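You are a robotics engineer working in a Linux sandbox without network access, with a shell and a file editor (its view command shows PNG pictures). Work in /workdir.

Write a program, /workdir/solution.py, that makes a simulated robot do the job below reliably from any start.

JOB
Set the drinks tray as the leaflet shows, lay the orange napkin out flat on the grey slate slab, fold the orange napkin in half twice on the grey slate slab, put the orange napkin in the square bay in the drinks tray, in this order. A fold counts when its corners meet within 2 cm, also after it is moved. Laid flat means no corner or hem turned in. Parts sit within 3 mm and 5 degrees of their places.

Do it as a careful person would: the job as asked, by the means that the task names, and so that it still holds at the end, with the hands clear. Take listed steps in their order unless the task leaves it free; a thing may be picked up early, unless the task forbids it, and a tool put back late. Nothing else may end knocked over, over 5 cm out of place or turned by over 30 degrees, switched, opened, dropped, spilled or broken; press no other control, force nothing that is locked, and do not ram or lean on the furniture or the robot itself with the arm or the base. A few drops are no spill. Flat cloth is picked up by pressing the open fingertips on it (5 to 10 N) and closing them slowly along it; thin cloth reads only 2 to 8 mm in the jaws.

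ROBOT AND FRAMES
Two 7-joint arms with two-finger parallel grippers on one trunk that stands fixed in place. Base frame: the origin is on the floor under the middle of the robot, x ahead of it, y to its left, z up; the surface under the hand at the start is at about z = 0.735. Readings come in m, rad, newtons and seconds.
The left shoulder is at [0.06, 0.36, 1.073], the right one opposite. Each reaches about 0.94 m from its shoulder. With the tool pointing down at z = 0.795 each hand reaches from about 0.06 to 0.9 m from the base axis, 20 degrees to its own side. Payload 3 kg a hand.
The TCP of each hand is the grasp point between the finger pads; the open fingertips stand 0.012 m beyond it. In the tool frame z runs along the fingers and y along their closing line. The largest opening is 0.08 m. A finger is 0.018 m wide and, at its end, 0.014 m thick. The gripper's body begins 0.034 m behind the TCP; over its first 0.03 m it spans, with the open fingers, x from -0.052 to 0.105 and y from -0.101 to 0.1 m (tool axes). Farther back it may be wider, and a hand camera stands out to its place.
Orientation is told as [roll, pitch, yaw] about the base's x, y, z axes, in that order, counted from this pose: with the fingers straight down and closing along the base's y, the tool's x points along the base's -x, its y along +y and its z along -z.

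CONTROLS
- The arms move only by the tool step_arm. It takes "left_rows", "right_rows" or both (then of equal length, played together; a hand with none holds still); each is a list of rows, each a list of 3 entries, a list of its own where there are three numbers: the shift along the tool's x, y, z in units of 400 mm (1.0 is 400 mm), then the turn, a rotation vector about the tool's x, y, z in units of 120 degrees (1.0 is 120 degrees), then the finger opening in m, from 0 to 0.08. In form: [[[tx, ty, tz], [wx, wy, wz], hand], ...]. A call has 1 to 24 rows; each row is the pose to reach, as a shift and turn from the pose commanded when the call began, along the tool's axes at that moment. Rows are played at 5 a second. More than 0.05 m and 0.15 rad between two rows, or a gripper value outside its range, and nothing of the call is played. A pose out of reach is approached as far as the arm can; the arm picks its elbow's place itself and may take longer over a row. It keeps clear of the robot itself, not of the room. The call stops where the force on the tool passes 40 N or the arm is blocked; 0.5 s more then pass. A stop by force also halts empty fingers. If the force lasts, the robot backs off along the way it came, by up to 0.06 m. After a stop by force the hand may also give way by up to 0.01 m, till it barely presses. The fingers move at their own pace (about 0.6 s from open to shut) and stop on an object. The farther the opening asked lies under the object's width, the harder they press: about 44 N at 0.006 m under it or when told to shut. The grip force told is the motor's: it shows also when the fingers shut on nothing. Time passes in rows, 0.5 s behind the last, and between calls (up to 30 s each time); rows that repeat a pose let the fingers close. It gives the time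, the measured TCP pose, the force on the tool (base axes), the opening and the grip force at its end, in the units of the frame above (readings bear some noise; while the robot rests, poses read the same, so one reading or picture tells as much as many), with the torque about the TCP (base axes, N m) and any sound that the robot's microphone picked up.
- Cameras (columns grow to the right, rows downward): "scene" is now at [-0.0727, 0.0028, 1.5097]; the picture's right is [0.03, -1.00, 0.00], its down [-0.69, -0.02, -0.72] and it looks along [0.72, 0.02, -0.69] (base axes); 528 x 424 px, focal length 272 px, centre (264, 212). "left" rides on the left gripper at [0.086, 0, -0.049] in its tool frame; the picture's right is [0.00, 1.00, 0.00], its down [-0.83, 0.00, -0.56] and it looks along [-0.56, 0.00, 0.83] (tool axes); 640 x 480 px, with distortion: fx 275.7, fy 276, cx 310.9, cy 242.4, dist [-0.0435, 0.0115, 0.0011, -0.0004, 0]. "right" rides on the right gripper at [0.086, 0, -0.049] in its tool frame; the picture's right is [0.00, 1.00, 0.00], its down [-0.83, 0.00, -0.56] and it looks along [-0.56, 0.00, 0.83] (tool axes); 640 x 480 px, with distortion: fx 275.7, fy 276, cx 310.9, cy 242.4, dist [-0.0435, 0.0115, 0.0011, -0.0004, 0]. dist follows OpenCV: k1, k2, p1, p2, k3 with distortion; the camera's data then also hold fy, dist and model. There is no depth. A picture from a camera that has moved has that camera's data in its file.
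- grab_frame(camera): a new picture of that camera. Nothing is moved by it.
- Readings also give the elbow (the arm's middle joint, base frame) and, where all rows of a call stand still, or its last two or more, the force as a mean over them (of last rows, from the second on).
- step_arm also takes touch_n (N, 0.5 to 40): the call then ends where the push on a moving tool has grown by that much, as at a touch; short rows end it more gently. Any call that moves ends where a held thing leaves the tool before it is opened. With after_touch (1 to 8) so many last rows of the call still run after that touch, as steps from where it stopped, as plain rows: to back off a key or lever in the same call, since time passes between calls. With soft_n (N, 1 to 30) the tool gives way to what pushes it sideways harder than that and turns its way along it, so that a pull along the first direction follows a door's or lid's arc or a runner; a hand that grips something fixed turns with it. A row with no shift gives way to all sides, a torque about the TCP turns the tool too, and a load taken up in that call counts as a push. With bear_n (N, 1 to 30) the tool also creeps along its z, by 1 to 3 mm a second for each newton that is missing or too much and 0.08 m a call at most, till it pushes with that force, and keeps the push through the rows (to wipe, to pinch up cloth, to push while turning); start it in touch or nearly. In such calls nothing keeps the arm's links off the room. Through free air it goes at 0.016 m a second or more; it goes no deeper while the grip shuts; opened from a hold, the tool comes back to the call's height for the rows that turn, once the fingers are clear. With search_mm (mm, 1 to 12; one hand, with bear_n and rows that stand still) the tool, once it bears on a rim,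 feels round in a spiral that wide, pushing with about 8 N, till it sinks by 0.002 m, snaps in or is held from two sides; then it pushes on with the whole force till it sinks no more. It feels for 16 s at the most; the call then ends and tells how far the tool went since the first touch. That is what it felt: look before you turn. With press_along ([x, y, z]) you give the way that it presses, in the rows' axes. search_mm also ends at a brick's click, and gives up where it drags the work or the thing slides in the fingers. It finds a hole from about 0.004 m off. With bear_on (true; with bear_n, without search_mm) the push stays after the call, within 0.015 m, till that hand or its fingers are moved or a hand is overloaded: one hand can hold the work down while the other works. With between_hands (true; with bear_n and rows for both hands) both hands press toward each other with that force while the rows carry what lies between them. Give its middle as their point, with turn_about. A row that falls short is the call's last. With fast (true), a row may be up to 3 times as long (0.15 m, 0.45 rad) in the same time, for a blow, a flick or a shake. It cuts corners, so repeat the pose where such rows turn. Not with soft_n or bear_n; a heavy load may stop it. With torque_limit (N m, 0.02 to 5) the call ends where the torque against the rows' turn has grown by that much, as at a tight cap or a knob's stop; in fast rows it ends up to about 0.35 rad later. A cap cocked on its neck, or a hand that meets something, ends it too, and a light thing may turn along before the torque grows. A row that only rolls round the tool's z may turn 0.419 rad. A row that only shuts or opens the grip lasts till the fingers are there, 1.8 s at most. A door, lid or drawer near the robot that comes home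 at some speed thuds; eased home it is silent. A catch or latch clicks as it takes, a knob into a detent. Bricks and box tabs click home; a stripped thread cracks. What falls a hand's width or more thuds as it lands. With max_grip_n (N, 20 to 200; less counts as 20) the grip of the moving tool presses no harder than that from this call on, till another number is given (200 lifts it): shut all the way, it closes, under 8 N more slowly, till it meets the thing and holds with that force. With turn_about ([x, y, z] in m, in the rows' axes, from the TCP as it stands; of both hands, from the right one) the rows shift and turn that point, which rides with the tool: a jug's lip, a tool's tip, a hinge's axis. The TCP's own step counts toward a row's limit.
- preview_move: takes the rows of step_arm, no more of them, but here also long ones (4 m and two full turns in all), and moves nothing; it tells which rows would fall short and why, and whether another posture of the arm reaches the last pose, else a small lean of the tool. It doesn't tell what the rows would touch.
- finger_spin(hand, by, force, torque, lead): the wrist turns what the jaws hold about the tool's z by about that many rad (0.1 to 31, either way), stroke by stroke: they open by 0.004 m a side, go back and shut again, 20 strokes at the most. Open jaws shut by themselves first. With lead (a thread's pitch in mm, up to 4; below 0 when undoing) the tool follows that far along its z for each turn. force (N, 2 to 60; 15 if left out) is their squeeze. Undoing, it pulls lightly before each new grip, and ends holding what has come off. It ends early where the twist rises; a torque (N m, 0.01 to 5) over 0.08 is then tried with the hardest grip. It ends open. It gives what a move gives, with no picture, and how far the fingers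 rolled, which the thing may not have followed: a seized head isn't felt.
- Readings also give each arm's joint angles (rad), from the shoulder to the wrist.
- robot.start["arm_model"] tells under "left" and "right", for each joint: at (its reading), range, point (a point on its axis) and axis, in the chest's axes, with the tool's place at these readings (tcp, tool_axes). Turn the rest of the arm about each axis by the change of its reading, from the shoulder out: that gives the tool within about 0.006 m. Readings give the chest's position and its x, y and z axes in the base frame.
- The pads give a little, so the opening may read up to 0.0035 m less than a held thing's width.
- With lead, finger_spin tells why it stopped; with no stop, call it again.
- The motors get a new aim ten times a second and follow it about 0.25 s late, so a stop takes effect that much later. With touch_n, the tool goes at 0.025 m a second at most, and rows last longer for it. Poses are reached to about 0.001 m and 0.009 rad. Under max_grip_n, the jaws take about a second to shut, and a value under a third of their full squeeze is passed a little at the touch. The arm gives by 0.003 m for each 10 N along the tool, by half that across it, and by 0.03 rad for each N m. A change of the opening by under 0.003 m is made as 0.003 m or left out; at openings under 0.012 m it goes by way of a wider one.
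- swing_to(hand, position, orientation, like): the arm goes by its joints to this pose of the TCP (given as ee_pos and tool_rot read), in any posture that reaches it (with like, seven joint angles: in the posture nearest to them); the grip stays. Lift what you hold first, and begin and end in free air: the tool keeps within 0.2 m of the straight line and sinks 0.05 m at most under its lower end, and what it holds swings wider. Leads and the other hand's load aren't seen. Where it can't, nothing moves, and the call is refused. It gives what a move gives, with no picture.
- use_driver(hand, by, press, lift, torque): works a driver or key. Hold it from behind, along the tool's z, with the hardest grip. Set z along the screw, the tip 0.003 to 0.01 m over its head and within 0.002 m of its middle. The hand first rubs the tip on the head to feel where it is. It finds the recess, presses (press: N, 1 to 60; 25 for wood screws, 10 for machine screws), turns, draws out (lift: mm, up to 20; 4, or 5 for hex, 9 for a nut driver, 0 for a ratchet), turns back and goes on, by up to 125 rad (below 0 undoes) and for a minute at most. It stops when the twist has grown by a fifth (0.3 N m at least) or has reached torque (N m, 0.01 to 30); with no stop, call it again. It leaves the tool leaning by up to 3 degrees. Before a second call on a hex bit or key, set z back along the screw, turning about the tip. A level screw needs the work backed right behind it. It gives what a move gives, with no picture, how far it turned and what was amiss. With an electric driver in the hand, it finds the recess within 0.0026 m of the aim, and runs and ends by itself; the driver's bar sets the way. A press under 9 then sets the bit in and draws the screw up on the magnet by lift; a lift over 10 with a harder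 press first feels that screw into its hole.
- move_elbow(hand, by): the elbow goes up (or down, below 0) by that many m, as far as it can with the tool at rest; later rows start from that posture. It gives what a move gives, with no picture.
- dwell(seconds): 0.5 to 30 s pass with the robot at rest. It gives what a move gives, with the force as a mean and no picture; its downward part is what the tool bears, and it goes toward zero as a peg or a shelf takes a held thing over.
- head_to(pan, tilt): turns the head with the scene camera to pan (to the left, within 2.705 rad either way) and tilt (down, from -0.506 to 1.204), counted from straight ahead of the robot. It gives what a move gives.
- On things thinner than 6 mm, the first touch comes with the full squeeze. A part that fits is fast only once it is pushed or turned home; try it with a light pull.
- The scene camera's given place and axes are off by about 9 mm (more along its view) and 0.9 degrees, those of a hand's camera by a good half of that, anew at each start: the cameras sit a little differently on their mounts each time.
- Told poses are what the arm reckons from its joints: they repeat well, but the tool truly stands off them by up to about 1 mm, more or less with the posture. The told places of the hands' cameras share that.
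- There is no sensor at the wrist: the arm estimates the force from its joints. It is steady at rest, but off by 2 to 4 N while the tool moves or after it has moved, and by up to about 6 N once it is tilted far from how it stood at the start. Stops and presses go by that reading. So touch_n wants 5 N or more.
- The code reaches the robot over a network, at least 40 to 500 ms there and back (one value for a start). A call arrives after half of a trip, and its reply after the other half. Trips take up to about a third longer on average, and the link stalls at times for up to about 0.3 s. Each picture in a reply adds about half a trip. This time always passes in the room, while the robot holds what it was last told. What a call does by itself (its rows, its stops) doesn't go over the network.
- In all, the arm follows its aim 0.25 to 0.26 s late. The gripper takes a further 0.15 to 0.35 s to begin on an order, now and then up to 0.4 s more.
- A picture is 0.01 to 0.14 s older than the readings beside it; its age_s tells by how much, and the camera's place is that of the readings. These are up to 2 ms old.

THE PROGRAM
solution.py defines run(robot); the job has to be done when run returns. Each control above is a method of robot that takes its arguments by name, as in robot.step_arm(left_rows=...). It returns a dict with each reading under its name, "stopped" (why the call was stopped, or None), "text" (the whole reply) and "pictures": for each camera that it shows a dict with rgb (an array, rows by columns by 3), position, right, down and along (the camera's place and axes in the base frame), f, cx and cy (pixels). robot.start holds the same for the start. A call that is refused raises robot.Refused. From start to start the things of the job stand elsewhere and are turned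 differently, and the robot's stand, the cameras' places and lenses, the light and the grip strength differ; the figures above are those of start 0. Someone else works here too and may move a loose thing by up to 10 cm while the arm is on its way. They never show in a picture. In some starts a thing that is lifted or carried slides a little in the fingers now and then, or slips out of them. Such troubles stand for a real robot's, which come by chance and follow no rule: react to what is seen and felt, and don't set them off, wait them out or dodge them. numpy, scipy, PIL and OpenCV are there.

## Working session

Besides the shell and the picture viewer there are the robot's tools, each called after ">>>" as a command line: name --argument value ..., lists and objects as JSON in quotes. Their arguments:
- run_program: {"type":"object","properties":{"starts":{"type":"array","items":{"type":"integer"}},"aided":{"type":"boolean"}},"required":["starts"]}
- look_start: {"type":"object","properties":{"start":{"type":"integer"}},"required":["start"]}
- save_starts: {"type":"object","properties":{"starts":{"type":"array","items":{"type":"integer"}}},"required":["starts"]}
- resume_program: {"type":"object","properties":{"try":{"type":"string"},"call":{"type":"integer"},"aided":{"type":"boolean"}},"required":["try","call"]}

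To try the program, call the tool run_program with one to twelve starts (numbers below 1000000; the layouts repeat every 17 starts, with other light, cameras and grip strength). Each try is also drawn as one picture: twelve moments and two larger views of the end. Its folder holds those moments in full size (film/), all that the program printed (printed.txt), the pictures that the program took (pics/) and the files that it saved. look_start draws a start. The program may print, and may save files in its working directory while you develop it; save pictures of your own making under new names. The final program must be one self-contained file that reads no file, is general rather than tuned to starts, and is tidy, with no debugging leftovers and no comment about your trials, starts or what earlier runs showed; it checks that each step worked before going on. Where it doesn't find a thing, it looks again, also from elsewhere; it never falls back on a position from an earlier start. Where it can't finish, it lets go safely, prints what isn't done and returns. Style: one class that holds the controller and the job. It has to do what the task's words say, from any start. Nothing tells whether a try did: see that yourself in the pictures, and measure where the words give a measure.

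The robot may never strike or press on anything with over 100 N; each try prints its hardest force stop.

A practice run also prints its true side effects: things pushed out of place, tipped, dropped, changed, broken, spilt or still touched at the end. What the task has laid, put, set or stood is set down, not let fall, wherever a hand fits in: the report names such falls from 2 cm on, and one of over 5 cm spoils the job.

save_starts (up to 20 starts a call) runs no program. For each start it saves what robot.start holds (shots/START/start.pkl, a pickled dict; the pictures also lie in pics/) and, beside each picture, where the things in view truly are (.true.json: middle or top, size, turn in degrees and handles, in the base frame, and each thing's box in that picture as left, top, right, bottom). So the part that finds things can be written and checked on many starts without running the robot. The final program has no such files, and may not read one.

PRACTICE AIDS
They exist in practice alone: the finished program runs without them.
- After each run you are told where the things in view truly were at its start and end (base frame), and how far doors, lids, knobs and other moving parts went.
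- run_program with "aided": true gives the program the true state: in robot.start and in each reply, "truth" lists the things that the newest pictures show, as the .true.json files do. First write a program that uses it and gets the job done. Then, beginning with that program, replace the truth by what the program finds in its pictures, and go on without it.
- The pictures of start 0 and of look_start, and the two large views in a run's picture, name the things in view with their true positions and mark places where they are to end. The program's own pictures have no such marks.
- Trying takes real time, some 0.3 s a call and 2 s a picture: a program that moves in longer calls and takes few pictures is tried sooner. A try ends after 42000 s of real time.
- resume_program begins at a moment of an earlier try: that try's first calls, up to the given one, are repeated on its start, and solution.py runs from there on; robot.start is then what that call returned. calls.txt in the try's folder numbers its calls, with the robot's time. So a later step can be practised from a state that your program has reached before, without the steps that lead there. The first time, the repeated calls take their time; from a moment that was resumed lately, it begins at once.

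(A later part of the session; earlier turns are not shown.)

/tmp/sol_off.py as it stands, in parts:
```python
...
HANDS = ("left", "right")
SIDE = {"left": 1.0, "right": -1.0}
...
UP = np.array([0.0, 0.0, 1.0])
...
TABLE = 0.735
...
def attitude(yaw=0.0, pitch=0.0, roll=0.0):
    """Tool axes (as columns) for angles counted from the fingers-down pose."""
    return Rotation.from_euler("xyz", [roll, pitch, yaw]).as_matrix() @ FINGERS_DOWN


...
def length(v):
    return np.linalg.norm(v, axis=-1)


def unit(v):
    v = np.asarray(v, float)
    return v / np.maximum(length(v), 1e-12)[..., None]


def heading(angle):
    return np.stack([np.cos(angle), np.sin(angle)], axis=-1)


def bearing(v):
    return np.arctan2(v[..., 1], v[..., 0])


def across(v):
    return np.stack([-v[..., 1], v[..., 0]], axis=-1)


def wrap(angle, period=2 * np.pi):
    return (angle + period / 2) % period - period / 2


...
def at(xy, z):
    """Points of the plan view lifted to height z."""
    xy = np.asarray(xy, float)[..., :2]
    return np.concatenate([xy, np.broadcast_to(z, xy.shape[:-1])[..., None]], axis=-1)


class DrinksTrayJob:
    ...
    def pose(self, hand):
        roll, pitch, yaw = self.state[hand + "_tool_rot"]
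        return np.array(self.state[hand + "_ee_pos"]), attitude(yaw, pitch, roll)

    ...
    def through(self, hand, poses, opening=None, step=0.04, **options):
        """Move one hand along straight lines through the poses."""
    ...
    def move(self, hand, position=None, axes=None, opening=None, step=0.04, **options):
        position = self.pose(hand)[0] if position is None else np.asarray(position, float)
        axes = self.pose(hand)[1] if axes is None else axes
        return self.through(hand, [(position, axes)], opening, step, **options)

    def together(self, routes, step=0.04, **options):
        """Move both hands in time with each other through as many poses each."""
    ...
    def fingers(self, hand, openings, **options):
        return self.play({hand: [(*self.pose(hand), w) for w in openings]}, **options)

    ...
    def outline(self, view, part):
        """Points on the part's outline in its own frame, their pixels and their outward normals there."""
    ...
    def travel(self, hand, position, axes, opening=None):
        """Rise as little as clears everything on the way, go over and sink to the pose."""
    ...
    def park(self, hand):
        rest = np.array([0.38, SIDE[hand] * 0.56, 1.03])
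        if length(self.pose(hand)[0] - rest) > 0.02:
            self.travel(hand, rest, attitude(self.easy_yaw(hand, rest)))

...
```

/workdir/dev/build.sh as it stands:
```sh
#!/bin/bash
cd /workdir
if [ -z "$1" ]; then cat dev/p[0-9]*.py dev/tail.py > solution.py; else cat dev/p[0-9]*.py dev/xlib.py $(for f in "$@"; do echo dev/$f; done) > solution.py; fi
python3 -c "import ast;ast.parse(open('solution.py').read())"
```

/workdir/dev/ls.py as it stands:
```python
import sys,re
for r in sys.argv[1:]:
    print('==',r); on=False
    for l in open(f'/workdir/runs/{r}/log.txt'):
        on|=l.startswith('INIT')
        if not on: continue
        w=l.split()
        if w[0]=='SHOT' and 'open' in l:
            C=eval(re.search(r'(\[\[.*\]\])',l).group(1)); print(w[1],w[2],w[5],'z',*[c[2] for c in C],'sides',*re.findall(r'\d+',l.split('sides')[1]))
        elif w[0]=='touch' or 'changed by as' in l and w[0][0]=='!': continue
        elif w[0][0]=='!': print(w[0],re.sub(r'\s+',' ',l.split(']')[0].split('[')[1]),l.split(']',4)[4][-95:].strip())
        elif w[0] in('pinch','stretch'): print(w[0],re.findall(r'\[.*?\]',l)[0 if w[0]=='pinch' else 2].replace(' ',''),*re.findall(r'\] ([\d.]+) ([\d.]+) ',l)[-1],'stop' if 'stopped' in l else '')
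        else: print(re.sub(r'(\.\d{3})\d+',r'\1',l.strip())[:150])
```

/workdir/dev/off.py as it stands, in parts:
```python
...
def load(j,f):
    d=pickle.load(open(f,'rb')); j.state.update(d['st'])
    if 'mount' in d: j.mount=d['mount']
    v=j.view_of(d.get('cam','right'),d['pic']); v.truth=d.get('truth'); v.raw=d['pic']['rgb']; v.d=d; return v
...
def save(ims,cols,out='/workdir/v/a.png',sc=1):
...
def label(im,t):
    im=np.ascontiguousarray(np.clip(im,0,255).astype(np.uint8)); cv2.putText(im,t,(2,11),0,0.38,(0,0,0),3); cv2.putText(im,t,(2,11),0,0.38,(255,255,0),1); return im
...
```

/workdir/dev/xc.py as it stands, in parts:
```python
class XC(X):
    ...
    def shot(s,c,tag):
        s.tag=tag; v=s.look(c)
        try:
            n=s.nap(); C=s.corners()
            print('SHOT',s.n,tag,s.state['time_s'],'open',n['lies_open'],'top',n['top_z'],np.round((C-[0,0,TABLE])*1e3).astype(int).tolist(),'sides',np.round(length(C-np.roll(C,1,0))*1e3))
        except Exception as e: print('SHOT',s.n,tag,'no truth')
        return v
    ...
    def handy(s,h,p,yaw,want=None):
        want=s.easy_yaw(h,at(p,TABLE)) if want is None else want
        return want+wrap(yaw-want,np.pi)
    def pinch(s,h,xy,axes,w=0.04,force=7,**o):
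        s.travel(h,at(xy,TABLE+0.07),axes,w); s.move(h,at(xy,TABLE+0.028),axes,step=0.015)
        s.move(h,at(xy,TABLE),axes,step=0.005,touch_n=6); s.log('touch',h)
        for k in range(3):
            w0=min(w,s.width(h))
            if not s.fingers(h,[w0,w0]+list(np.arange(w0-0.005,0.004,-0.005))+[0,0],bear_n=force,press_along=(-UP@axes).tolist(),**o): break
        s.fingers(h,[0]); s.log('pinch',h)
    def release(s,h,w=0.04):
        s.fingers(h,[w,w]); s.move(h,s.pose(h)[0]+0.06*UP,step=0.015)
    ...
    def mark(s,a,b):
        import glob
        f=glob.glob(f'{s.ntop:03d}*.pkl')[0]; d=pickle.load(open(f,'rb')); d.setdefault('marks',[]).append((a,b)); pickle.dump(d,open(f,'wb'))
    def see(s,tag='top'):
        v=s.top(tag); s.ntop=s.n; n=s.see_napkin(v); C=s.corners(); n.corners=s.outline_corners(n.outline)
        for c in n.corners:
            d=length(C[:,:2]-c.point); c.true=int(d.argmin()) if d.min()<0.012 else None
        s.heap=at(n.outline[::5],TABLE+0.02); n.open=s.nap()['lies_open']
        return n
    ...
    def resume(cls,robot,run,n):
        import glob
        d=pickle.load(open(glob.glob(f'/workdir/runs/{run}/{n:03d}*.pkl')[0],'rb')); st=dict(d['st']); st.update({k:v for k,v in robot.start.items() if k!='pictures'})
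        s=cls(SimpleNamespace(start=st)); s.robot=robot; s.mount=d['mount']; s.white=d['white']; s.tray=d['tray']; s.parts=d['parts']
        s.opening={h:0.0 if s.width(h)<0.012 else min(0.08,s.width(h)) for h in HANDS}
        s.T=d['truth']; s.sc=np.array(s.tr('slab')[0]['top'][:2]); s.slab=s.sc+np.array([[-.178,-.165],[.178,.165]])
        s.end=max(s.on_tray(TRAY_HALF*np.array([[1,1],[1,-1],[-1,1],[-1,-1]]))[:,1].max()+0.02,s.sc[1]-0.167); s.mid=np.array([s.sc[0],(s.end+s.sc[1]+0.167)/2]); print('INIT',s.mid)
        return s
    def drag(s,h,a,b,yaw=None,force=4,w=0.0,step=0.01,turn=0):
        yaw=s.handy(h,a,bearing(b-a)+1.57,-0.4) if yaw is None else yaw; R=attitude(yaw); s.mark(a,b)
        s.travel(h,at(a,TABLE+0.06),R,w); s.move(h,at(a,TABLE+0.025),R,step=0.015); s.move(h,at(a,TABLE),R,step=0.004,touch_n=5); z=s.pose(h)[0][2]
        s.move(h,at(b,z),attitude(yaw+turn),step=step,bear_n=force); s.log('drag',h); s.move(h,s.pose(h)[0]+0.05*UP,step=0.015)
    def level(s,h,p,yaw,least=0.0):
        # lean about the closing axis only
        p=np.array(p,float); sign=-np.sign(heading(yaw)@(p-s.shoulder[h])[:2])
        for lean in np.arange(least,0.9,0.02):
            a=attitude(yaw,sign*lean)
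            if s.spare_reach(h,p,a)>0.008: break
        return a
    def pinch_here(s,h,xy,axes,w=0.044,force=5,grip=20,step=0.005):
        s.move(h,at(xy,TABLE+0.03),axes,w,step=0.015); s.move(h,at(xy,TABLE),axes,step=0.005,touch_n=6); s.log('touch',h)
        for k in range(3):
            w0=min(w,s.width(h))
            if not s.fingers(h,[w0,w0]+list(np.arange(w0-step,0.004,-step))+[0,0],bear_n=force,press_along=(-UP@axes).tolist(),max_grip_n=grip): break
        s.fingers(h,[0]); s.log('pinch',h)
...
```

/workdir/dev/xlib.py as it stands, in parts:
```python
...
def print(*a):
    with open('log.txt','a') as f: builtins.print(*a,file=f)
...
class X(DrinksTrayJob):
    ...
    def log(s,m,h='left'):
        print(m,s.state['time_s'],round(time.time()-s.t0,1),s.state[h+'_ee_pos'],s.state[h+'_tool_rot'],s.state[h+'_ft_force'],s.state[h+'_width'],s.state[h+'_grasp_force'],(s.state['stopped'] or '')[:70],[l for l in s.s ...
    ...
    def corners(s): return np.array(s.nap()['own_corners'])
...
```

```bash
cd /workdir && python3 dev/ls.py 014_start1; N=1 python3 dev/cv.py 5 0.7 runs/014_start1/*top.pkl; cp v/a.png v/b.png; ls runs/014_start1/*.pkl; cat dev/mont.py
```

```text
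== 014_start1
INIT [0.72  0.317]
1 top 0.93 z 1 1 2 1 sides 193 258 263 243
pinch [0.6047,0.4556,0.7487] 0.002 19.3 
2 pinched 0.92 z 2 1 2 1 sides 197 254 265 241
3 lifted 0.91 z 2 1 2 28 sides 203 255 266 238
4 out 0.92 z 2 1 2 9 sides 205 256 262 238
5 top 0.94 z 2 1 2 1 sides 200 256 262 240
pinch [0.5998,0.4883,0.7592] 0.001 0.3 
6 pinched 0.94 z 2 1 2 3 sides 203 256 262 241
7 lifted 0.94 z 2 1 2 1 sides 201 256 262 241
8 out 0.94 z 2 1 2 1 sides 201 256 262 241
!left  0.5 -0.7 2.9 0.034 0.1 stopped in row 1 (left hand): the force on the tool passed its limit a []
9 top 0.94 z 2 1 2 1 sides 201 256 262 240
!left 0.5 0.5 0.1 0.0241 0.0 stopped in row 6 (left hand): the force on the tool passed its limit a []
pinch [0.5999,0.4893,0.7593] 0.0 22.2 
10 pinched 0.94 z 2 1 2 2 sides 203 256 262 241
11 lifted 0.94 z 2 1 2 1 sides 200 256 262 241
12 out 0.94 z 2 1 2 1 sides 200 256 262 241
!left -0.1 -0.2 -0.2 0.0313 0.0 stopped in row 1 (left hand): the force on the tool passed its limit a []
13 top 0.94 z 2 1 2 1 sides 201 256 262 240
!right  0.5 -0.8 11.5 0.0442 0.1 stopped in row 3 (right hand): the force on the tool passed its limit  []
pinch [0.6696,0.2649,0.7756] 0.0 0.1 
pinch [0.7149,0.4837,0.7489] 0.002 19.4 
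14 hang 0.46 z 2 1 41 28 sides 193 242 194 35
15 hang 0.46 z 2 1 40 27 sides 190 242 193 36
16 laid 0.44 z 2 1 19 0 sides 195 226 146 19
laid 419.8 301.1 [0.583, 0.510, 0.761] [0.011, 0.01, -1.775] [5.0, -1.1, 16.3] 0.002 19.2  []
laid 419.8 301.1 [0.545, 0.288, 0.772] [-0.028, -0.838, 1.403] [14.8, 4.6, 23.5] 0.0 0.0  []
!left  1.7 1.4 -53.7 0.0401 0.2 stopped in row 2 (right hand): the force on the tool passed its limit  []
!right  3.2 -3.9 -40.8 0.0303 0.0 stopped in row 2 (right hand): the force on the tool passed its limit  []
17 top 0.43 z 2 1 17 0 sides 196 227 136 23
runs/014_start1/001top.pkl
runs/014_start1/002pinched.pkl
runs/014_start1/003lifted.pkl
runs/014_start1/004out.pkl
runs/014_start1/005top.pkl
runs/014_start1/006pinched.pkl
runs/014_start1/007lifted.pkl
runs/014_start1/008out.pkl
runs/014_start1/009top.pkl
runs/014_start1/010pinched.pkl
runs/014_start1/011lifted.pkl
runs/014_start1/012out.pkl
runs/014_start1/013top.pkl
runs/014_start1/014hang.pkl
runs/014_start1/015hang.pkl
runs/014_start1/016laid.pkl
runs/014_start1/017top.pkl
import sys,pickle,cv2,numpy as np
# usage: mont.py out cols scale [-r] files...
a=sys.argv[1:]; out=a[0]; cols=int(a[1]); sc=float(a[2]); fs=a[3:]
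rot='-r' in fs; fs=[f for f in fs if f!='-r']
ims=[]
for f in fs:
    im=pickle.load(open(f,'rb'))['pic']['rgb'][:,:,::-1].copy() if f.endswith('.pkl') else cv2.imread(f)
    if rot: im=im[::-1,::-1].copy()
    im=cv2.resize(im,None,fx=sc,fy=sc,interpolation=cv2.INTER_CUBIC if sc>1 else cv2.INTER_AREA)
    lab='/'.join(f.replace('/pics','').split('/')[-2:])[:-4]
    cv2.putText(im,lab,(3,12),0,0.4,(0,0,0),3);cv2.putText(im,lab,(3,12),0,0.4,(0,255,255),1)
    ims.append(im)
H=max(i.shape[0] for i in ims);W=max(i.shape[1] for i in ims)
ims=[cv2.copyMakeBorder(i,0,H-i.shape[0],0,W-i.shape[1],0) for i in ims]
while len(ims)%cols: ims.append(ims[0]*0)
cv2.imwrite(out,np.vstack([np.hstack(ims[i:i+cols]) for i in range(0,len(ims),cols)]))
```

View /workdir/v/b.png

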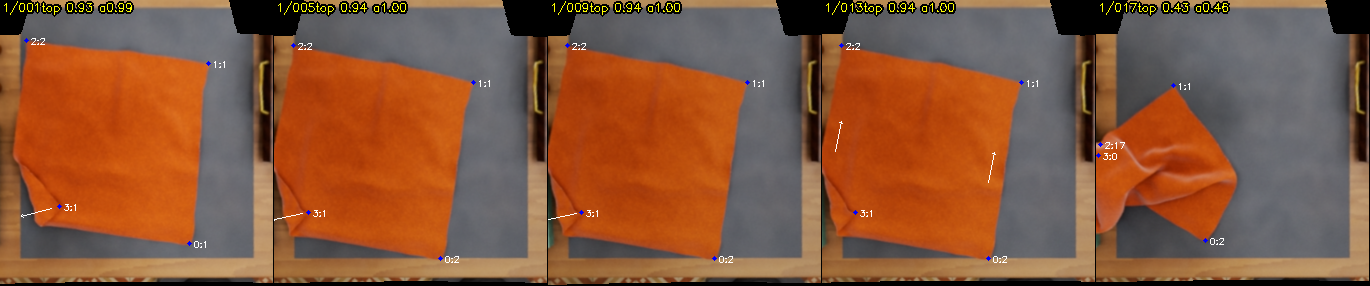

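```bash
cd /workdir && cat > dev/crop.py <<'E'
# usage: crop.py cols scale x0 y0 x1 y1 files...
exec(open('/workdir/dev/off.py').read())
c,sc=int(sys.argv[1]),float(sys.argv[2]); x0,y0,x1,y1=map(int,sys.argv[3:7])
save([label(cv2.resize(pickle.load(open(f,'rb'))['pic']['rgb'][y0:y1,x0:x1],None,fx=sc,fy=sc,interpolation=cv2.INTER_CUBIC if sc>1 else cv2.INTER_AREA),f.split('start')[1][:-4]) for f in sys.argv[7:]],c)
E
python3 dev/crop.py 3 1.1 120 150 500 430 runs/014_start1/00[234]*.pkl
```

```text
(no output)
```

View /workdir/v/a.png

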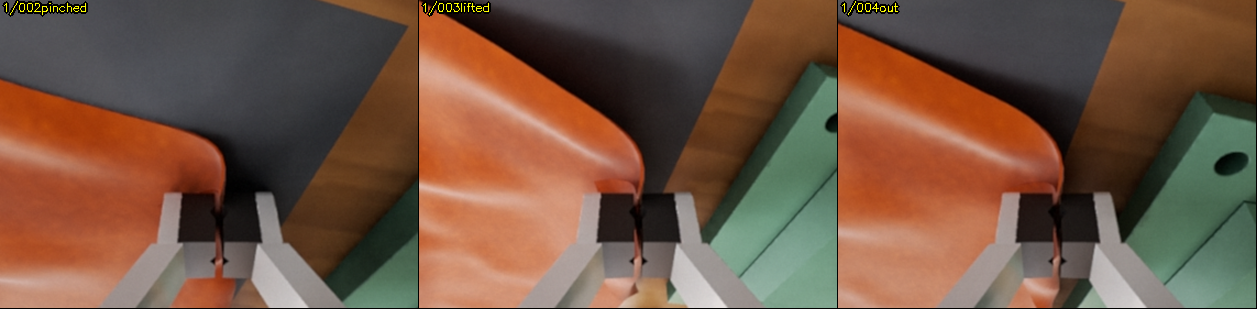

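```bash
cd /workdir
cat >> dev/xc.py <<'E'
    def down(s,h,xy,axes,w):
        s.travel(h,at(xy,TABLE+0.06),axes,w); s.move(h,at(xy,TABLE+0.025),axes,step=0.015); s.move(h,at(xy,TABLE),axes,step=0.004,touch_n=5)
    def up(s,h,z=0.05,w=None): s.move(h,s.pose(h)[0]+z*UP,opening=w,step=0.015)
    def spread(s,h,xy,u,force=4,w=0.08):
        s.mark(xy-w/2*u,xy+w/2*u); s.down(h,xy,attitude(s.handy(h,xy,bearing(u)+1.57,0)),0.0); s.shot(h,'cu')
        s.fingers(h,[0,0]+list(np.arange(0.008,w+0.001,0.008))+[w],bear_n=force); s.log('spread',h); s.shot(h,'cu'); s.up(h)
    def centre_it(s,goal=None):
        C=s.corners()[:,:2]; c=(C[0]+C[2])/2; t=-wrap(bearing(C[1]-C[0]),np.pi/2)
        s.drag('left',c,s.mid-[0.01,0] if goal is None else goal,yaw=-t/2,w=0.08,turn=t,step=0.006)
E
cat > dev/x9.py <<'E'
def run(robot):
    s=XC.resume(robot,'013_start1',5); h='left'; n=s.see(); s.centre_it(); n=s.see()
    for k in range(2):
        C=s.corners()[:,:2]; G=C[0]+C[2]-C[1]; d=length(G-C[3]); u=unit(G-C[3])
        if d<0.015: break
        s.spread(h,C[3]+(0.002,-0.012)[k]*u,u); n=s.see()
    for k,(inside,w,rel) in enumerate(((0.019,0.044,'plain'),(0.019,0.044,'spread'),(0.0,0.044,'plain'),(0.035,0.044,'spread'))):
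        C=s.corners()[:,:2]; i=(0,1,2,0)[k]; o=(1,0,3,3)[k]; c=(C[0]+C[2])/2; d=bearing(c-C[i]); E=[heading(d-0.785),heading(d+0.785)]
        E.sort(key=lambda e:-e@(C[o]-C[i])); u,v=E
        P=C[i]+inside*u+0.015*v; s.mark(P-w/2*u,P+w/2*u); a=s.level(h,at(P,TABLE+0.01),bearing(v))
        s.travel(h,at(P,TABLE+0.06),a,w); s.pinch_here(h,P,a,w); s.shot(h,'cu'); p=s.pose(h)[0]
        s.move(h,p+0.06*UP+at(0.02*u,0),step=0.015); s.shot(h,'cu'); s.move(h,p+0.004*UP,step=0.015)
        if rel=='plain': s.fingers(h,[0.02,0.04,0.04]); s.up(h,0.02)
        else:
            s.move(h,at(p,TABLE),a,step=0.003,touch_n=5); s.fingers(h,[0.01,0.02,0.03,0.04,0.05,0.06,0.06],bear_n=4); s.up(h,0.02)
        s.shot(h,'cu'); n=s.see()
E
dev/build.sh xc.py x9.py
```

```text
(no output)
```

>>> resume_program --try "013_start1" --call 113 --aided true

```text
start 1: the program ran to its end; ended at 445 s after 86 calls; force stops 0; side effects: none; picture: runs/015_start1/film.png
truly, at the start (base frame, m): walnut drinks tray middle [0.784, -0.059, 0.746], turned -89.0 degrees; walnut wine decanter middle [0.973, -0.33, 0.799], turned -107.0 degrees; amber glass stopper middle [0.834, -0.371, 0.754], turned -84.0 degrees; green liqueur glass middle [0.594, 0.109, 0.762], turned 97.0 degrees; green liqueur glass middle [0.589, 0.049, 0.762], turned -99.0 degrees; green liqueur glass middle [0.61, -0.146, 0.762], turned -162.0 degrees; green liqueur glass middle [0.573, -0.317, 0.762], turned 8.0 degrees; green liqueur glass middle [0.806, -0.31, 0.762], turned 171.0 degrees; green liqueur glass middle [0.562, -0.227, 0.762], turned -165.0 degrees; yellow olive pot middle [0.56, -0.058, 0.759], turned 144.0 degrees; yellow pot lid middle [0.657, -0.32, 0.75], turned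 -22.0 degrees; orange napkin middle [0.666, 0.261, 0.752], its own corners [[0.658, 0.32, 0.736], [0.726, 0.219, 0.736], [0.704, 0.271, 0.776], [0.581, 0.305, 0.735]], 28% lying open; grey slate slab top [0.72, 0.313, 0.735], turned 0.0 degrees; square bay in the drinks tray top [0.782, 0.036, 0.743], turned -89.0 degrees; wooden stopper ring middle [0.834, -0.371, 0.743], turned -84.0 degrees; brass acorn cap middle [0.785, 0.515, 0.747], turned -90.0 degrees
truly, at the end (base frame, m): walnut drinks tray middle [0.779, -0.062, 0.746], turned -90.0 degrees; walnut wine decanter middle [0.973, -0.33, 0.799], turned -107.0 degrees; amber glass stopper middle [0.834, -0.371, 0.754], turned -84.0 degrees; green liqueur glass middle [0.843, -0.169, 0.77], turned 131.0 degrees; green liqueur glass middle [0.589, 0.049, 0.762], turned -99.0 degrees; green liqueur glass middle [0.61, -0.146, 0.762], turned -162.0 degrees; green liqueur glass middle [0.573, -0.317, 0.762], turned 8.0 degrees; green liqueur glass middle [0.806, -0.31, 0.762], turned 171.0 degrees; green liqueur glass middle [0.562, -0.227, 0.762], turned -165.0 degrees; yellow olive pot middle [0.56, -0.058, 0.759], turned 144.0 degrees; yellow pot lid middle [0.657, -0.32, 0.75], turned -22.0 degrees; orange napkin middle [0.681, 0.338, 0.738], its own corners [[0.54, 0.248, 0.736], [0.781, 0.19, 0.736], [0.829, 0.451, 0.739], [0.595, 0.417, 0.736]], 92% lying open; grey slate slab top [0.72, 0.313, 0.735], turned 0.0 degrees; square bay in the drinks tray top [0.78, 0.033, 0.743], turned -90.0 degrees; brass acorn cap middle [0.785, 0.515, 0.747], turned -90.0 degrees; brass acorn cap middle [0.84, 0.515, 0.747], turned -90.0 degrees
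```

```bash
cd /workdir && python3 dev/ls.py 015_start1 | grep -v ' cu '; N=1 python3 dev/cv.py 4 0.7 runs/015_start1/*top.pkl; cp v/a.png v/b.png; python3 dev/crop.py 6 0.8 170 230 460 420 runs/015_start1/*cu.pkl
```

```text
== 015_start1
INIT [0.72  0.317]
1 top 0.93 z 1 1 2 1 sides 193 258 263 243
drag 293.1 18.4 [0.710, 0.317, 0.748] [0.0, -0.004, 0.044] [0.5, 2.9, 6.2] 0.079 0.1  []
2 top 0.93 z 1 1 2 1 sides 190 257 263 241
spread 311.9 54.3 [0.611, 0.381, 0.748] [0.005, -0.004, 0.33] [0.5, -0.5, 3.7] 0.079 0.1  []
5 top 0.93 z 2 1 2 1 sides 191 257 266 241
spread 330.4 88.1 [0.604, 0.400, 0.748] [0.002, -0.002, 0.236] [-0.9, -0.2, 3.8] 0.079 0.0  []
8 top 0.94 z 2 1 2 1 sides 198 257 265 242
pinch [0.5565,0.2647,0.7484] 0.0105 18.4 
12 top 0.92 z 3 1 2 1 sides 190 246 267 241
pinch [0.7584,0.2201,0.7487] 0.002 17.8 
16 top 0.91 z 2 1 2 1 sides 200 233 260 240
pinch [0.8297,0.4376,0.7541] 0.0017 19.5 
20 top 0.94 z 2 1 5 1 sides 200 255 257 236
pinch [0.5617,0.2737,0.7488] 0.002 19.1 
24 top 0.92 z 1 1 4 1 sides 178 248 265 236
```

View /workdir/v/b.png

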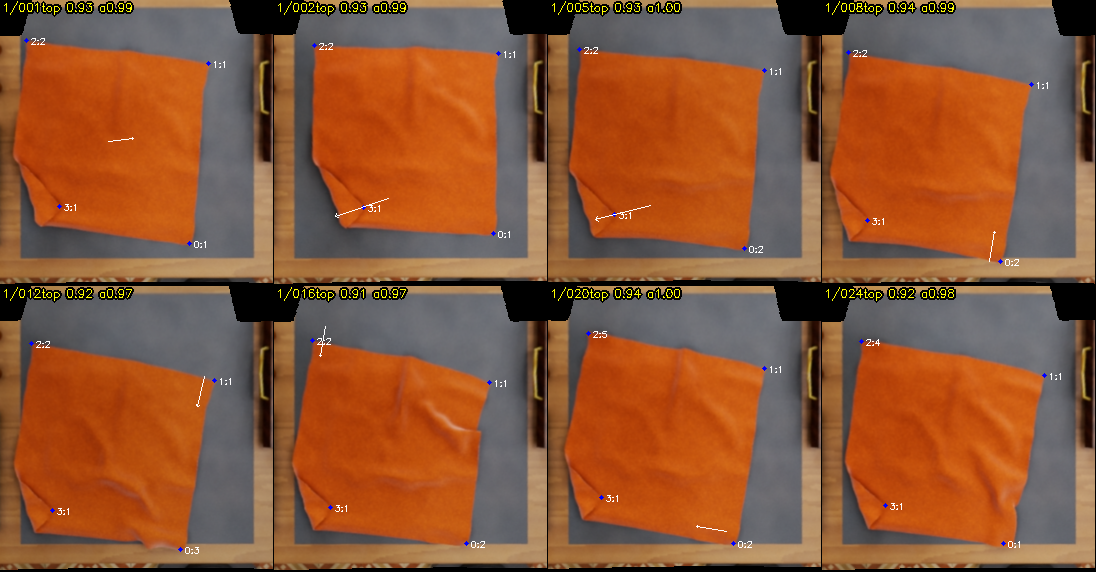

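View /workdir/v/a.png

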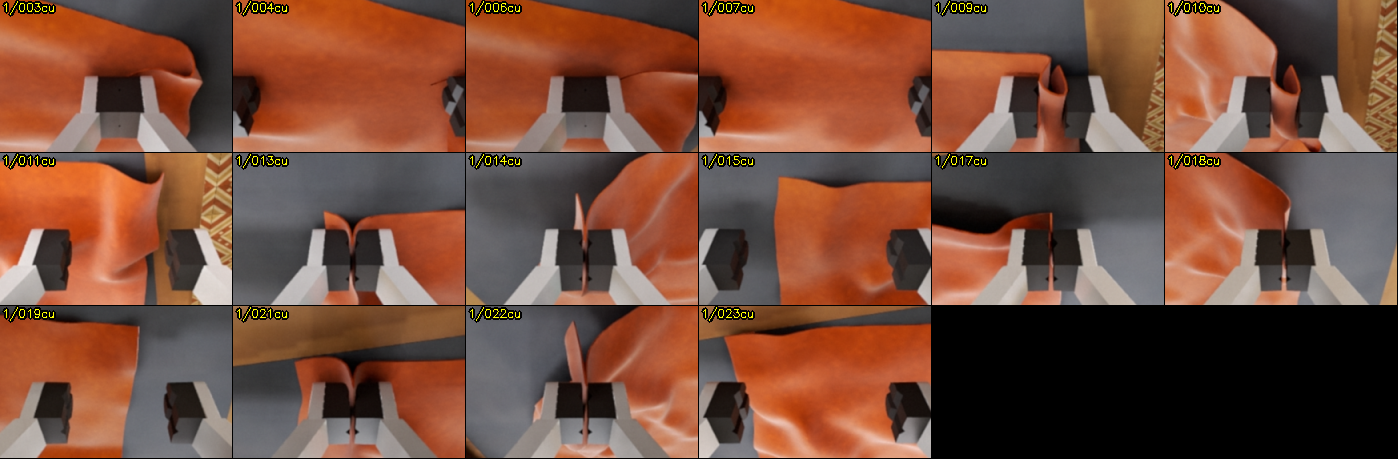

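```bash
cd /workdir
cat >> dev/xc.py <<'E'
    def fold1(s):
        C=s.corners()[:,:2]; C[3]=C[0]+C[2]-C[1]
        M={'left':(C[2]+C[3])/2,'right':(C[0]+C[1])/2}; v=unit(M['left']-M['right']); u=-across(v)
        P={h:M[h]-SIDE[h]*0.02*v for h in HANDS}
        A={h:s.level(h,at(P[h],TABLE+0.01),bearing(v)+(-np.pi if h=='left' else 0)) for h in HANDS}
        s.travel('left',at(P['left']+0.1*v,TABLE+0.15),A['left'],0.044)
        for h in ('right','left'):
            s.mark(P[h]-0.022*u,P[h]+0.022*u); s.travel(h,at(P[h],TABLE+0.07),A[h],0.044); s.pinch_here(h,P[h],A[h])
        way=lambda pts:{h:[(at(P[h]+a*u,TABLE+z),s.level(h,at(P[h]+a*u,TABLE+z),bearing(v)+(-np.pi if h=='left' else 0))) for a,z in pts] for h in HANDS}
        e=0.575-P['left'][0]
        s.together(way([(0,0.165),(e+0.15,0.165),(e+0.15,0.164),(e+0.15,0.165)]),step=0.015); s.shot('scene','hang'); s.shot('left','cu')
        s.together(way([(e+0.15,0.145),(e+0.075,0.08),(e,0.018)]),step=0.012); s.shot('left','cu')
        for h in HANDS: s.log('laid',h); s.opening[h]=0.04
        s.together(way([(e,0.018)]*4+[(e,0.08)]),step=0.012); s.park('right')
E
cat > dev/x9.py <<'E'
def run(robot):
    s=XC.resume(robot,'013_start1',5); h='left'; n=s.see(); s.centre_it(np.array([0.645,s.mid[1]])); n=s.see()
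    s.fold1(); n=s.see()
    (c,size,ang)=cv2.minAreaRect(n.outline.astype(np.float32)); c=np.array(c); t=wrap(np.radians(ang),np.pi/2); v=heading(t+1.5708); a=attitude(t)
    s.mark(c-0.03*v,c+0.03*v); s.travel(h,at(c,TABLE+0.07),a,0.06); s.pinch_here(h,c,a,0.06,10); s.shot(h,'cu')
    s.move(h,at(c,TABLE+0.07),step=0.012); s.shot(h,'cu'); c=s.mid-[0.03,0]
    s.through(h,[(at(s.pose(h)[0],TABLE+0.17),a),(at(c+0.075*v,TABLE+0.17),a)],step=0.012); s.shot('scene','hang'); s.shot(h,'cu')
    s.through(h,[(at(c+0.075*v,TABLE+0.15),a),(at(c-0.075*v,TABLE+0.02),a)],step=0.012); s.shot(h,'cu'); s.release(h,0.05); n=s.see()
E
dev/build.sh xc.py x9.py
```

```text
(no output)
```

>>> resume_program --try "013_start1" --call 113 --aided true

```text
start 1: the program ran to its end; ended at 417 s after 48 calls; force stops 0; side effects: none; picture: runs/016_start1/film.png
truly, at the start (base frame, m): walnut drinks tray middle [0.784, -0.059, 0.746], turned -89.0 degrees; walnut wine decanter middle [0.973, -0.33, 0.799], turned -107.0 degrees; amber glass stopper middle [0.834, -0.371, 0.754], turned -84.0 degrees; green liqueur glass middle [0.594, 0.109, 0.762], turned 97.0 degrees; green liqueur glass middle [0.589, 0.049, 0.762], turned -99.0 degrees; green liqueur glass middle [0.61, -0.146, 0.762], turned -162.0 degrees; green liqueur glass middle [0.573, -0.317, 0.762], turned 8.0 degrees; green liqueur glass middle [0.806, -0.31, 0.762], turned 171.0 degrees; green liqueur glass middle [0.562, -0.227, 0.762], turned -165.0 degrees; yellow olive pot middle [0.56, -0.058, 0.759], turned 144.0 degrees; yellow pot lid middle [0.657, -0.32, 0.75], turned -22.0 degrees; orange napkin middle [0.666, 0.261, 0.752], its own corners [[0.658, 0.32, 0.736], [0.726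, 0.219, 0.736], [0.704, 0.271, 0.776], [0.581, 0.305, 0.735]], 28% lying open; grey slate slab top [0.72, 0.313, 0.735], turned 0.0 degrees; square bay in the drinks tray top [0.782, 0.036, 0.743], turned -89.0 degrees; wooden stopper ring middle [0.834, -0.371, 0.743], turned -84.0 degrees; brass acorn cap middle [0.785, 0.515, 0.747], turned -90.0 degrees
truly, at the end (base frame, m): walnut drinks tray middle [0.779, -0.062, 0.746], turned -90.0 degrees; walnut wine decanter middle [0.973, -0.33, 0.799], turned -107.0 degrees; amber glass stopper middle [0.834, -0.371, 0.754], turned -84.0 degrees; green liqueur glass middle [0.843, -0.169, 0.77], turned 131.0 degrees; green liqueur glass middle [0.589, 0.049, 0.762], turned -99.0 degrees; green liqueur glass middle [0.61, -0.146, 0.762], turned -162.0 degrees; green liqueur glass middle [0.573, -0.317, 0.762], turned 8.0 degrees; green liqueur glass middle [0.806, -0.31, 0.762], turned 171.0 degrees; green liqueur glass middle [0.562, -0.227, 0.762], turned -165.0 degrees; yellow olive pot middle [0.56, -0.058, 0.759], turned 144.0 degrees; yellow pot lid middle [0.657, -0.32, 0.75], turned -22.0 degrees; orange napkin middle [0.692, 0.287, 0.742], its own corners [[0.741, 0.359, 0.736], [0.758, 0.312, 0.737], [0.75, 0.364, 0.748], [0.742, 0.359, 0.736]], 28% lying open; grey slate slab top [0.72, 0.313, 0.735], turned 0.0 degrees; square bay in the drinks tray top [0.78, 0.033, 0.743], turned -90.0 degrees; brass acorn cap middle [0.785, 0.515, 0.747], turned -90.0 degrees; brass acorn cap middle [0.84, 0.515, 0.747], turned -90.0 degrees
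```

```bash
cd /workdir && python3 dev/ls.py 016_start1; N=1 python3 dev/cv.py 4 0.8 runs/016_start1/*top.pkl; cp v/a.png v/b.png; python3 dev/crop.py 4 0.5 0 0 640 424 runs/016_start1/*{cu,hang}.pkl
```

```text
== 016_start1
INIT [0.72  0.317]
1 top 0.93 z 1 1 2 1 sides 193 258 263 243
drag 294.1 17.6 [0.645, 0.318, 0.748] [0.0, 0.0, 0.045] [0.9, 1.0, 4.1] 0.079 0.1  []
2 top 0.9 z 1 1 2 1 sides 190 255 259 239
pinch [0.6468,0.209,0.7494] 0.002 19.8 
pinch [0.6522,0.4283,0.7486] 0.002 19.4 
3 hang 0.16 z 33 54 46 27 sides 243 29 256 54
4 cu 0.16 z 34 54 46 26 sides 243 27 257 53
5 cu 0.48 z 6 2 1 0 sides 245 24 262 39
laid 365.0 189.2 [0.574, 0.429, 0.753] [-0.002, -0.003, -1.597] [1.2, 0.9, 1.0] 0.002 19.5  []
laid 365.0 189.2 [0.569, 0.21, 0.754] [0.005, -0.004, 1.55] [1.6, 1.0, -1.1] 0.002 19.1  []
6 top 0.5 z 6 1 1 1 sides 245 27 261 39
pinch [0.6265,0.3109,0.7488] 0.0024 19.5 
7 cu 0.41 z 7 1 8 1 sides 219 30 218 27
8 cu 0.36 z 7 1 8 1 sides 177 30 173 27
9 hang 0.08 z 33 61 34 40 sides 10 31 37 26
10 cu 0.08 z 33 61 33 40 sides 11 31 37 24
11 cu 0.25 z 1 2 14 1 sides 1 50 54 16
12 top 0.28 z 1 2 13 1 sides 1 50 54 15
```

View /workdir/v/b.png

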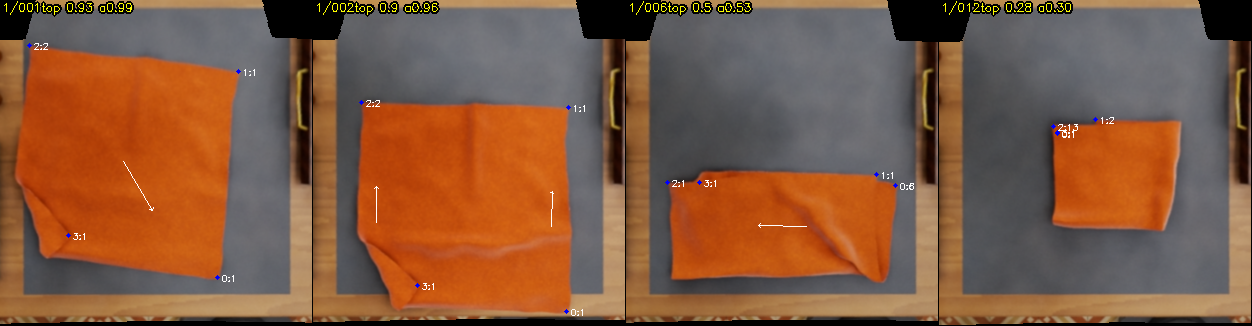

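View /workdir/v/a.png

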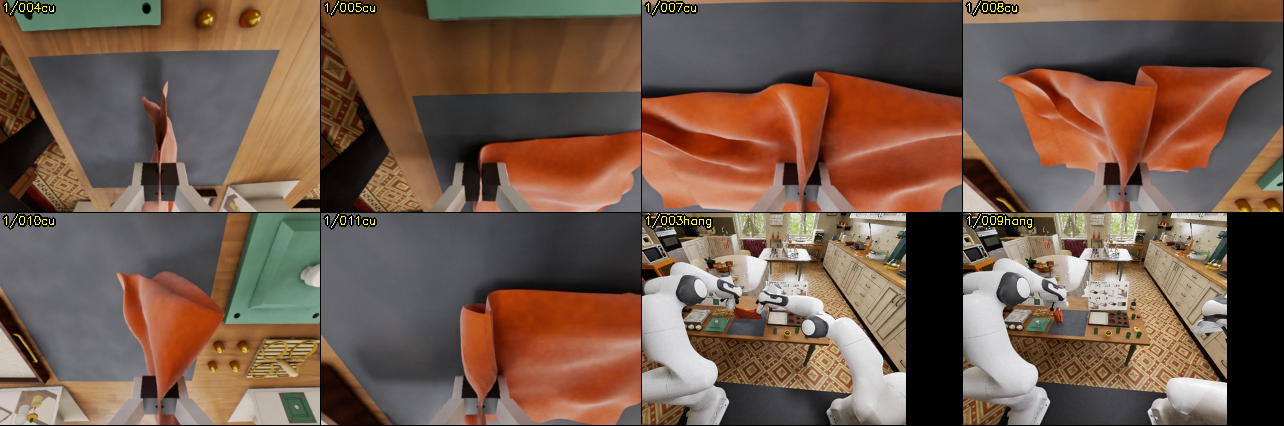

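```bash
cd /workdir
cat dev/x3.py; grep -n "def \|max_grip" dev/p6_tray.py; sed -n '/def set_tray/,$p' dev/p6_tray.py; python3 - <<'E'
import json,glob
for s in (0,6,12):
    T={}
    for f in glob.glob(f'/workdir/shots/{s}/pics/*.true.json'):
        d=json.load(open(f)); d=d if isinstance(d,list) else d.get('things',d)
        for t in d:
            c=t.get('centre') or t.get('top')
            if c[1]>0.38: T[str(c)]=(t['name'],c,t.get('size'))
    print(s,[v for v in T.values()][:7] if s==0 else [(v[0],v[1]) for v in T.values()][:3])
E
```

```text
def run(robot):
    s=X(robot)
    try:
        s.set_tray()
    except Unfinished as e: builtins.print(e)
    for h in HANDS: s.park(h)
    pickle.dump({k:getattr(s,k) for k in ('mount','white','tray','parts','leaflet','heap')},open('state.pk','wb'))
3:    def tour(self, hand):
12:    def locate_tray(self, views):
31:    def survey(self):
52:    def missing(self, kind):
55:    def of_kind(self, kind):
58:    def follow_tray(self):
66:    def grip_poses(part, pitches, yaws):
75:    def grip_costs(self, hand, part, spread):
93:    def plan_move(self, part, goal, known):
106:    def halfway_spots(self, part, margin):
122:    def plan_step(self, candidates, goal):
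148:    def carried(self, hand, pose=None):
154:    def note_held(self, hand, part):
158:    def see_again(self, hand, part, span):
168:    def take(self, plan):
172:        def grip():
193:    def holds(self, hand):
196:    def check_held(self, view, hidden=0.0):
205:    def pose_for(self, hand, goal, axes):
211:    def aim_at_seat(self, view, goal):
222:    def put(self, plan):
252:    def let_go(self, hand, part):
258:    def sits_well(self, views, part):
263:    def confirm(self, plan):
279:    def seat_part(self, kind, seat):
307:    def set_tray(self):
    def set_tray(self):
        self.tray = self.spot_tray([self.view_of("scene", self.robot.start["pictures"]["scene"])])
        self.survey()
        for closure, (kind, _) in CLOSES.items():
            self.seat_part(kind, SEATS[kind][0])
            self.seat_part(closure, SEATS[kind][0])
        for seat in sorted(SEATS["glass"], key=lambda seat: seat[0] / 2 - self.on_tray(seat)[0]):
            self.seat_part("glass", seat)

0 []
6 []
12 [('brass acorn cap', [0.785, 0.415, 0.747]), ('green roof', [0.645, 0.497, 0.759])]
```

```bash
cd /workdir && python3 - <<'E'
import pickle,glob
T={}
for f in glob.glob('runs/016_start1/*.pkl'):
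    for t in pickle.load(open(f,'rb'))['truth']:
        c=t.get('centre') or t.get('top')
        if c[1]>0.48: T[str(c)]=(t['name'],c,t.get('size'))
for v in T.values(): print(v)
E
sed -n '/def take/,/def check_held/p' dev/p6_tray.py
```

```text
('brass acorn cap', [0.785, 0.515, 0.747], [0.018, 0.018, 0.024])
('brass acorn cap', [0.84, 0.515, 0.747], [0.018, 0.018, 0.024])
('green roof', [0.645, 0.597, 0.759], [0.172, 0.172, 0.049])
('slatted rack', [0.825, 0.662, 0.759], [0.111, 0.111, 0.049])
('brass acorn cap', [0.785, 0.565, 0.747], [0.018, 0.018, 0.024])
('small round cheese', [0.58, 0.742, 0.756], [0.041, 0.04, 0.026])
    def take(self, plan):
        """Grip the part; False if it is not there."""
        hand, part, width = plan.hand, plan.part, GRIPS[plan.part.kind][1]

        def grip():
            return [pose[0] for pose in self.grip_poses(part, plan.pitch, plan.take)]

        self.make_room_for(hand)
        above = self.surface_points(part)[:, 2].max() + 0.03
        if self.travel(hand, at(grip()[0], above), grip()[1], width + 0.016) or not self.see_again(hand, part, 0.007):
            return False
        self.move(hand, at(grip()[0], above), grip()[1])
        self.move(hand, *grip(), step=0.005, touch_n=7)
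        if self.pose(hand)[0][2] > grip()[0][2] + 0.004 or not self.see_again(hand, part, 0.004):
            return False
        self.move(hand, *grip())
        self.fingers(hand, [width + 0.008, width + 0.002, width - 0.004, 0.0])
        if abs(self.width(hand) - width) > 0.007:
            self.fingers(hand, [width + 0.016])
            return False
        self.parts = [other for other in self.parts if other is not part]
        self.see_again(hand, part, 0.003)
        self.note_held(hand, part)
        return True

    def holds(self, hand):
        return self.width(hand) > GRIPS[self.held[hand].kind][1] / 2

    def check_held(self, view, hidden=0.0):
```

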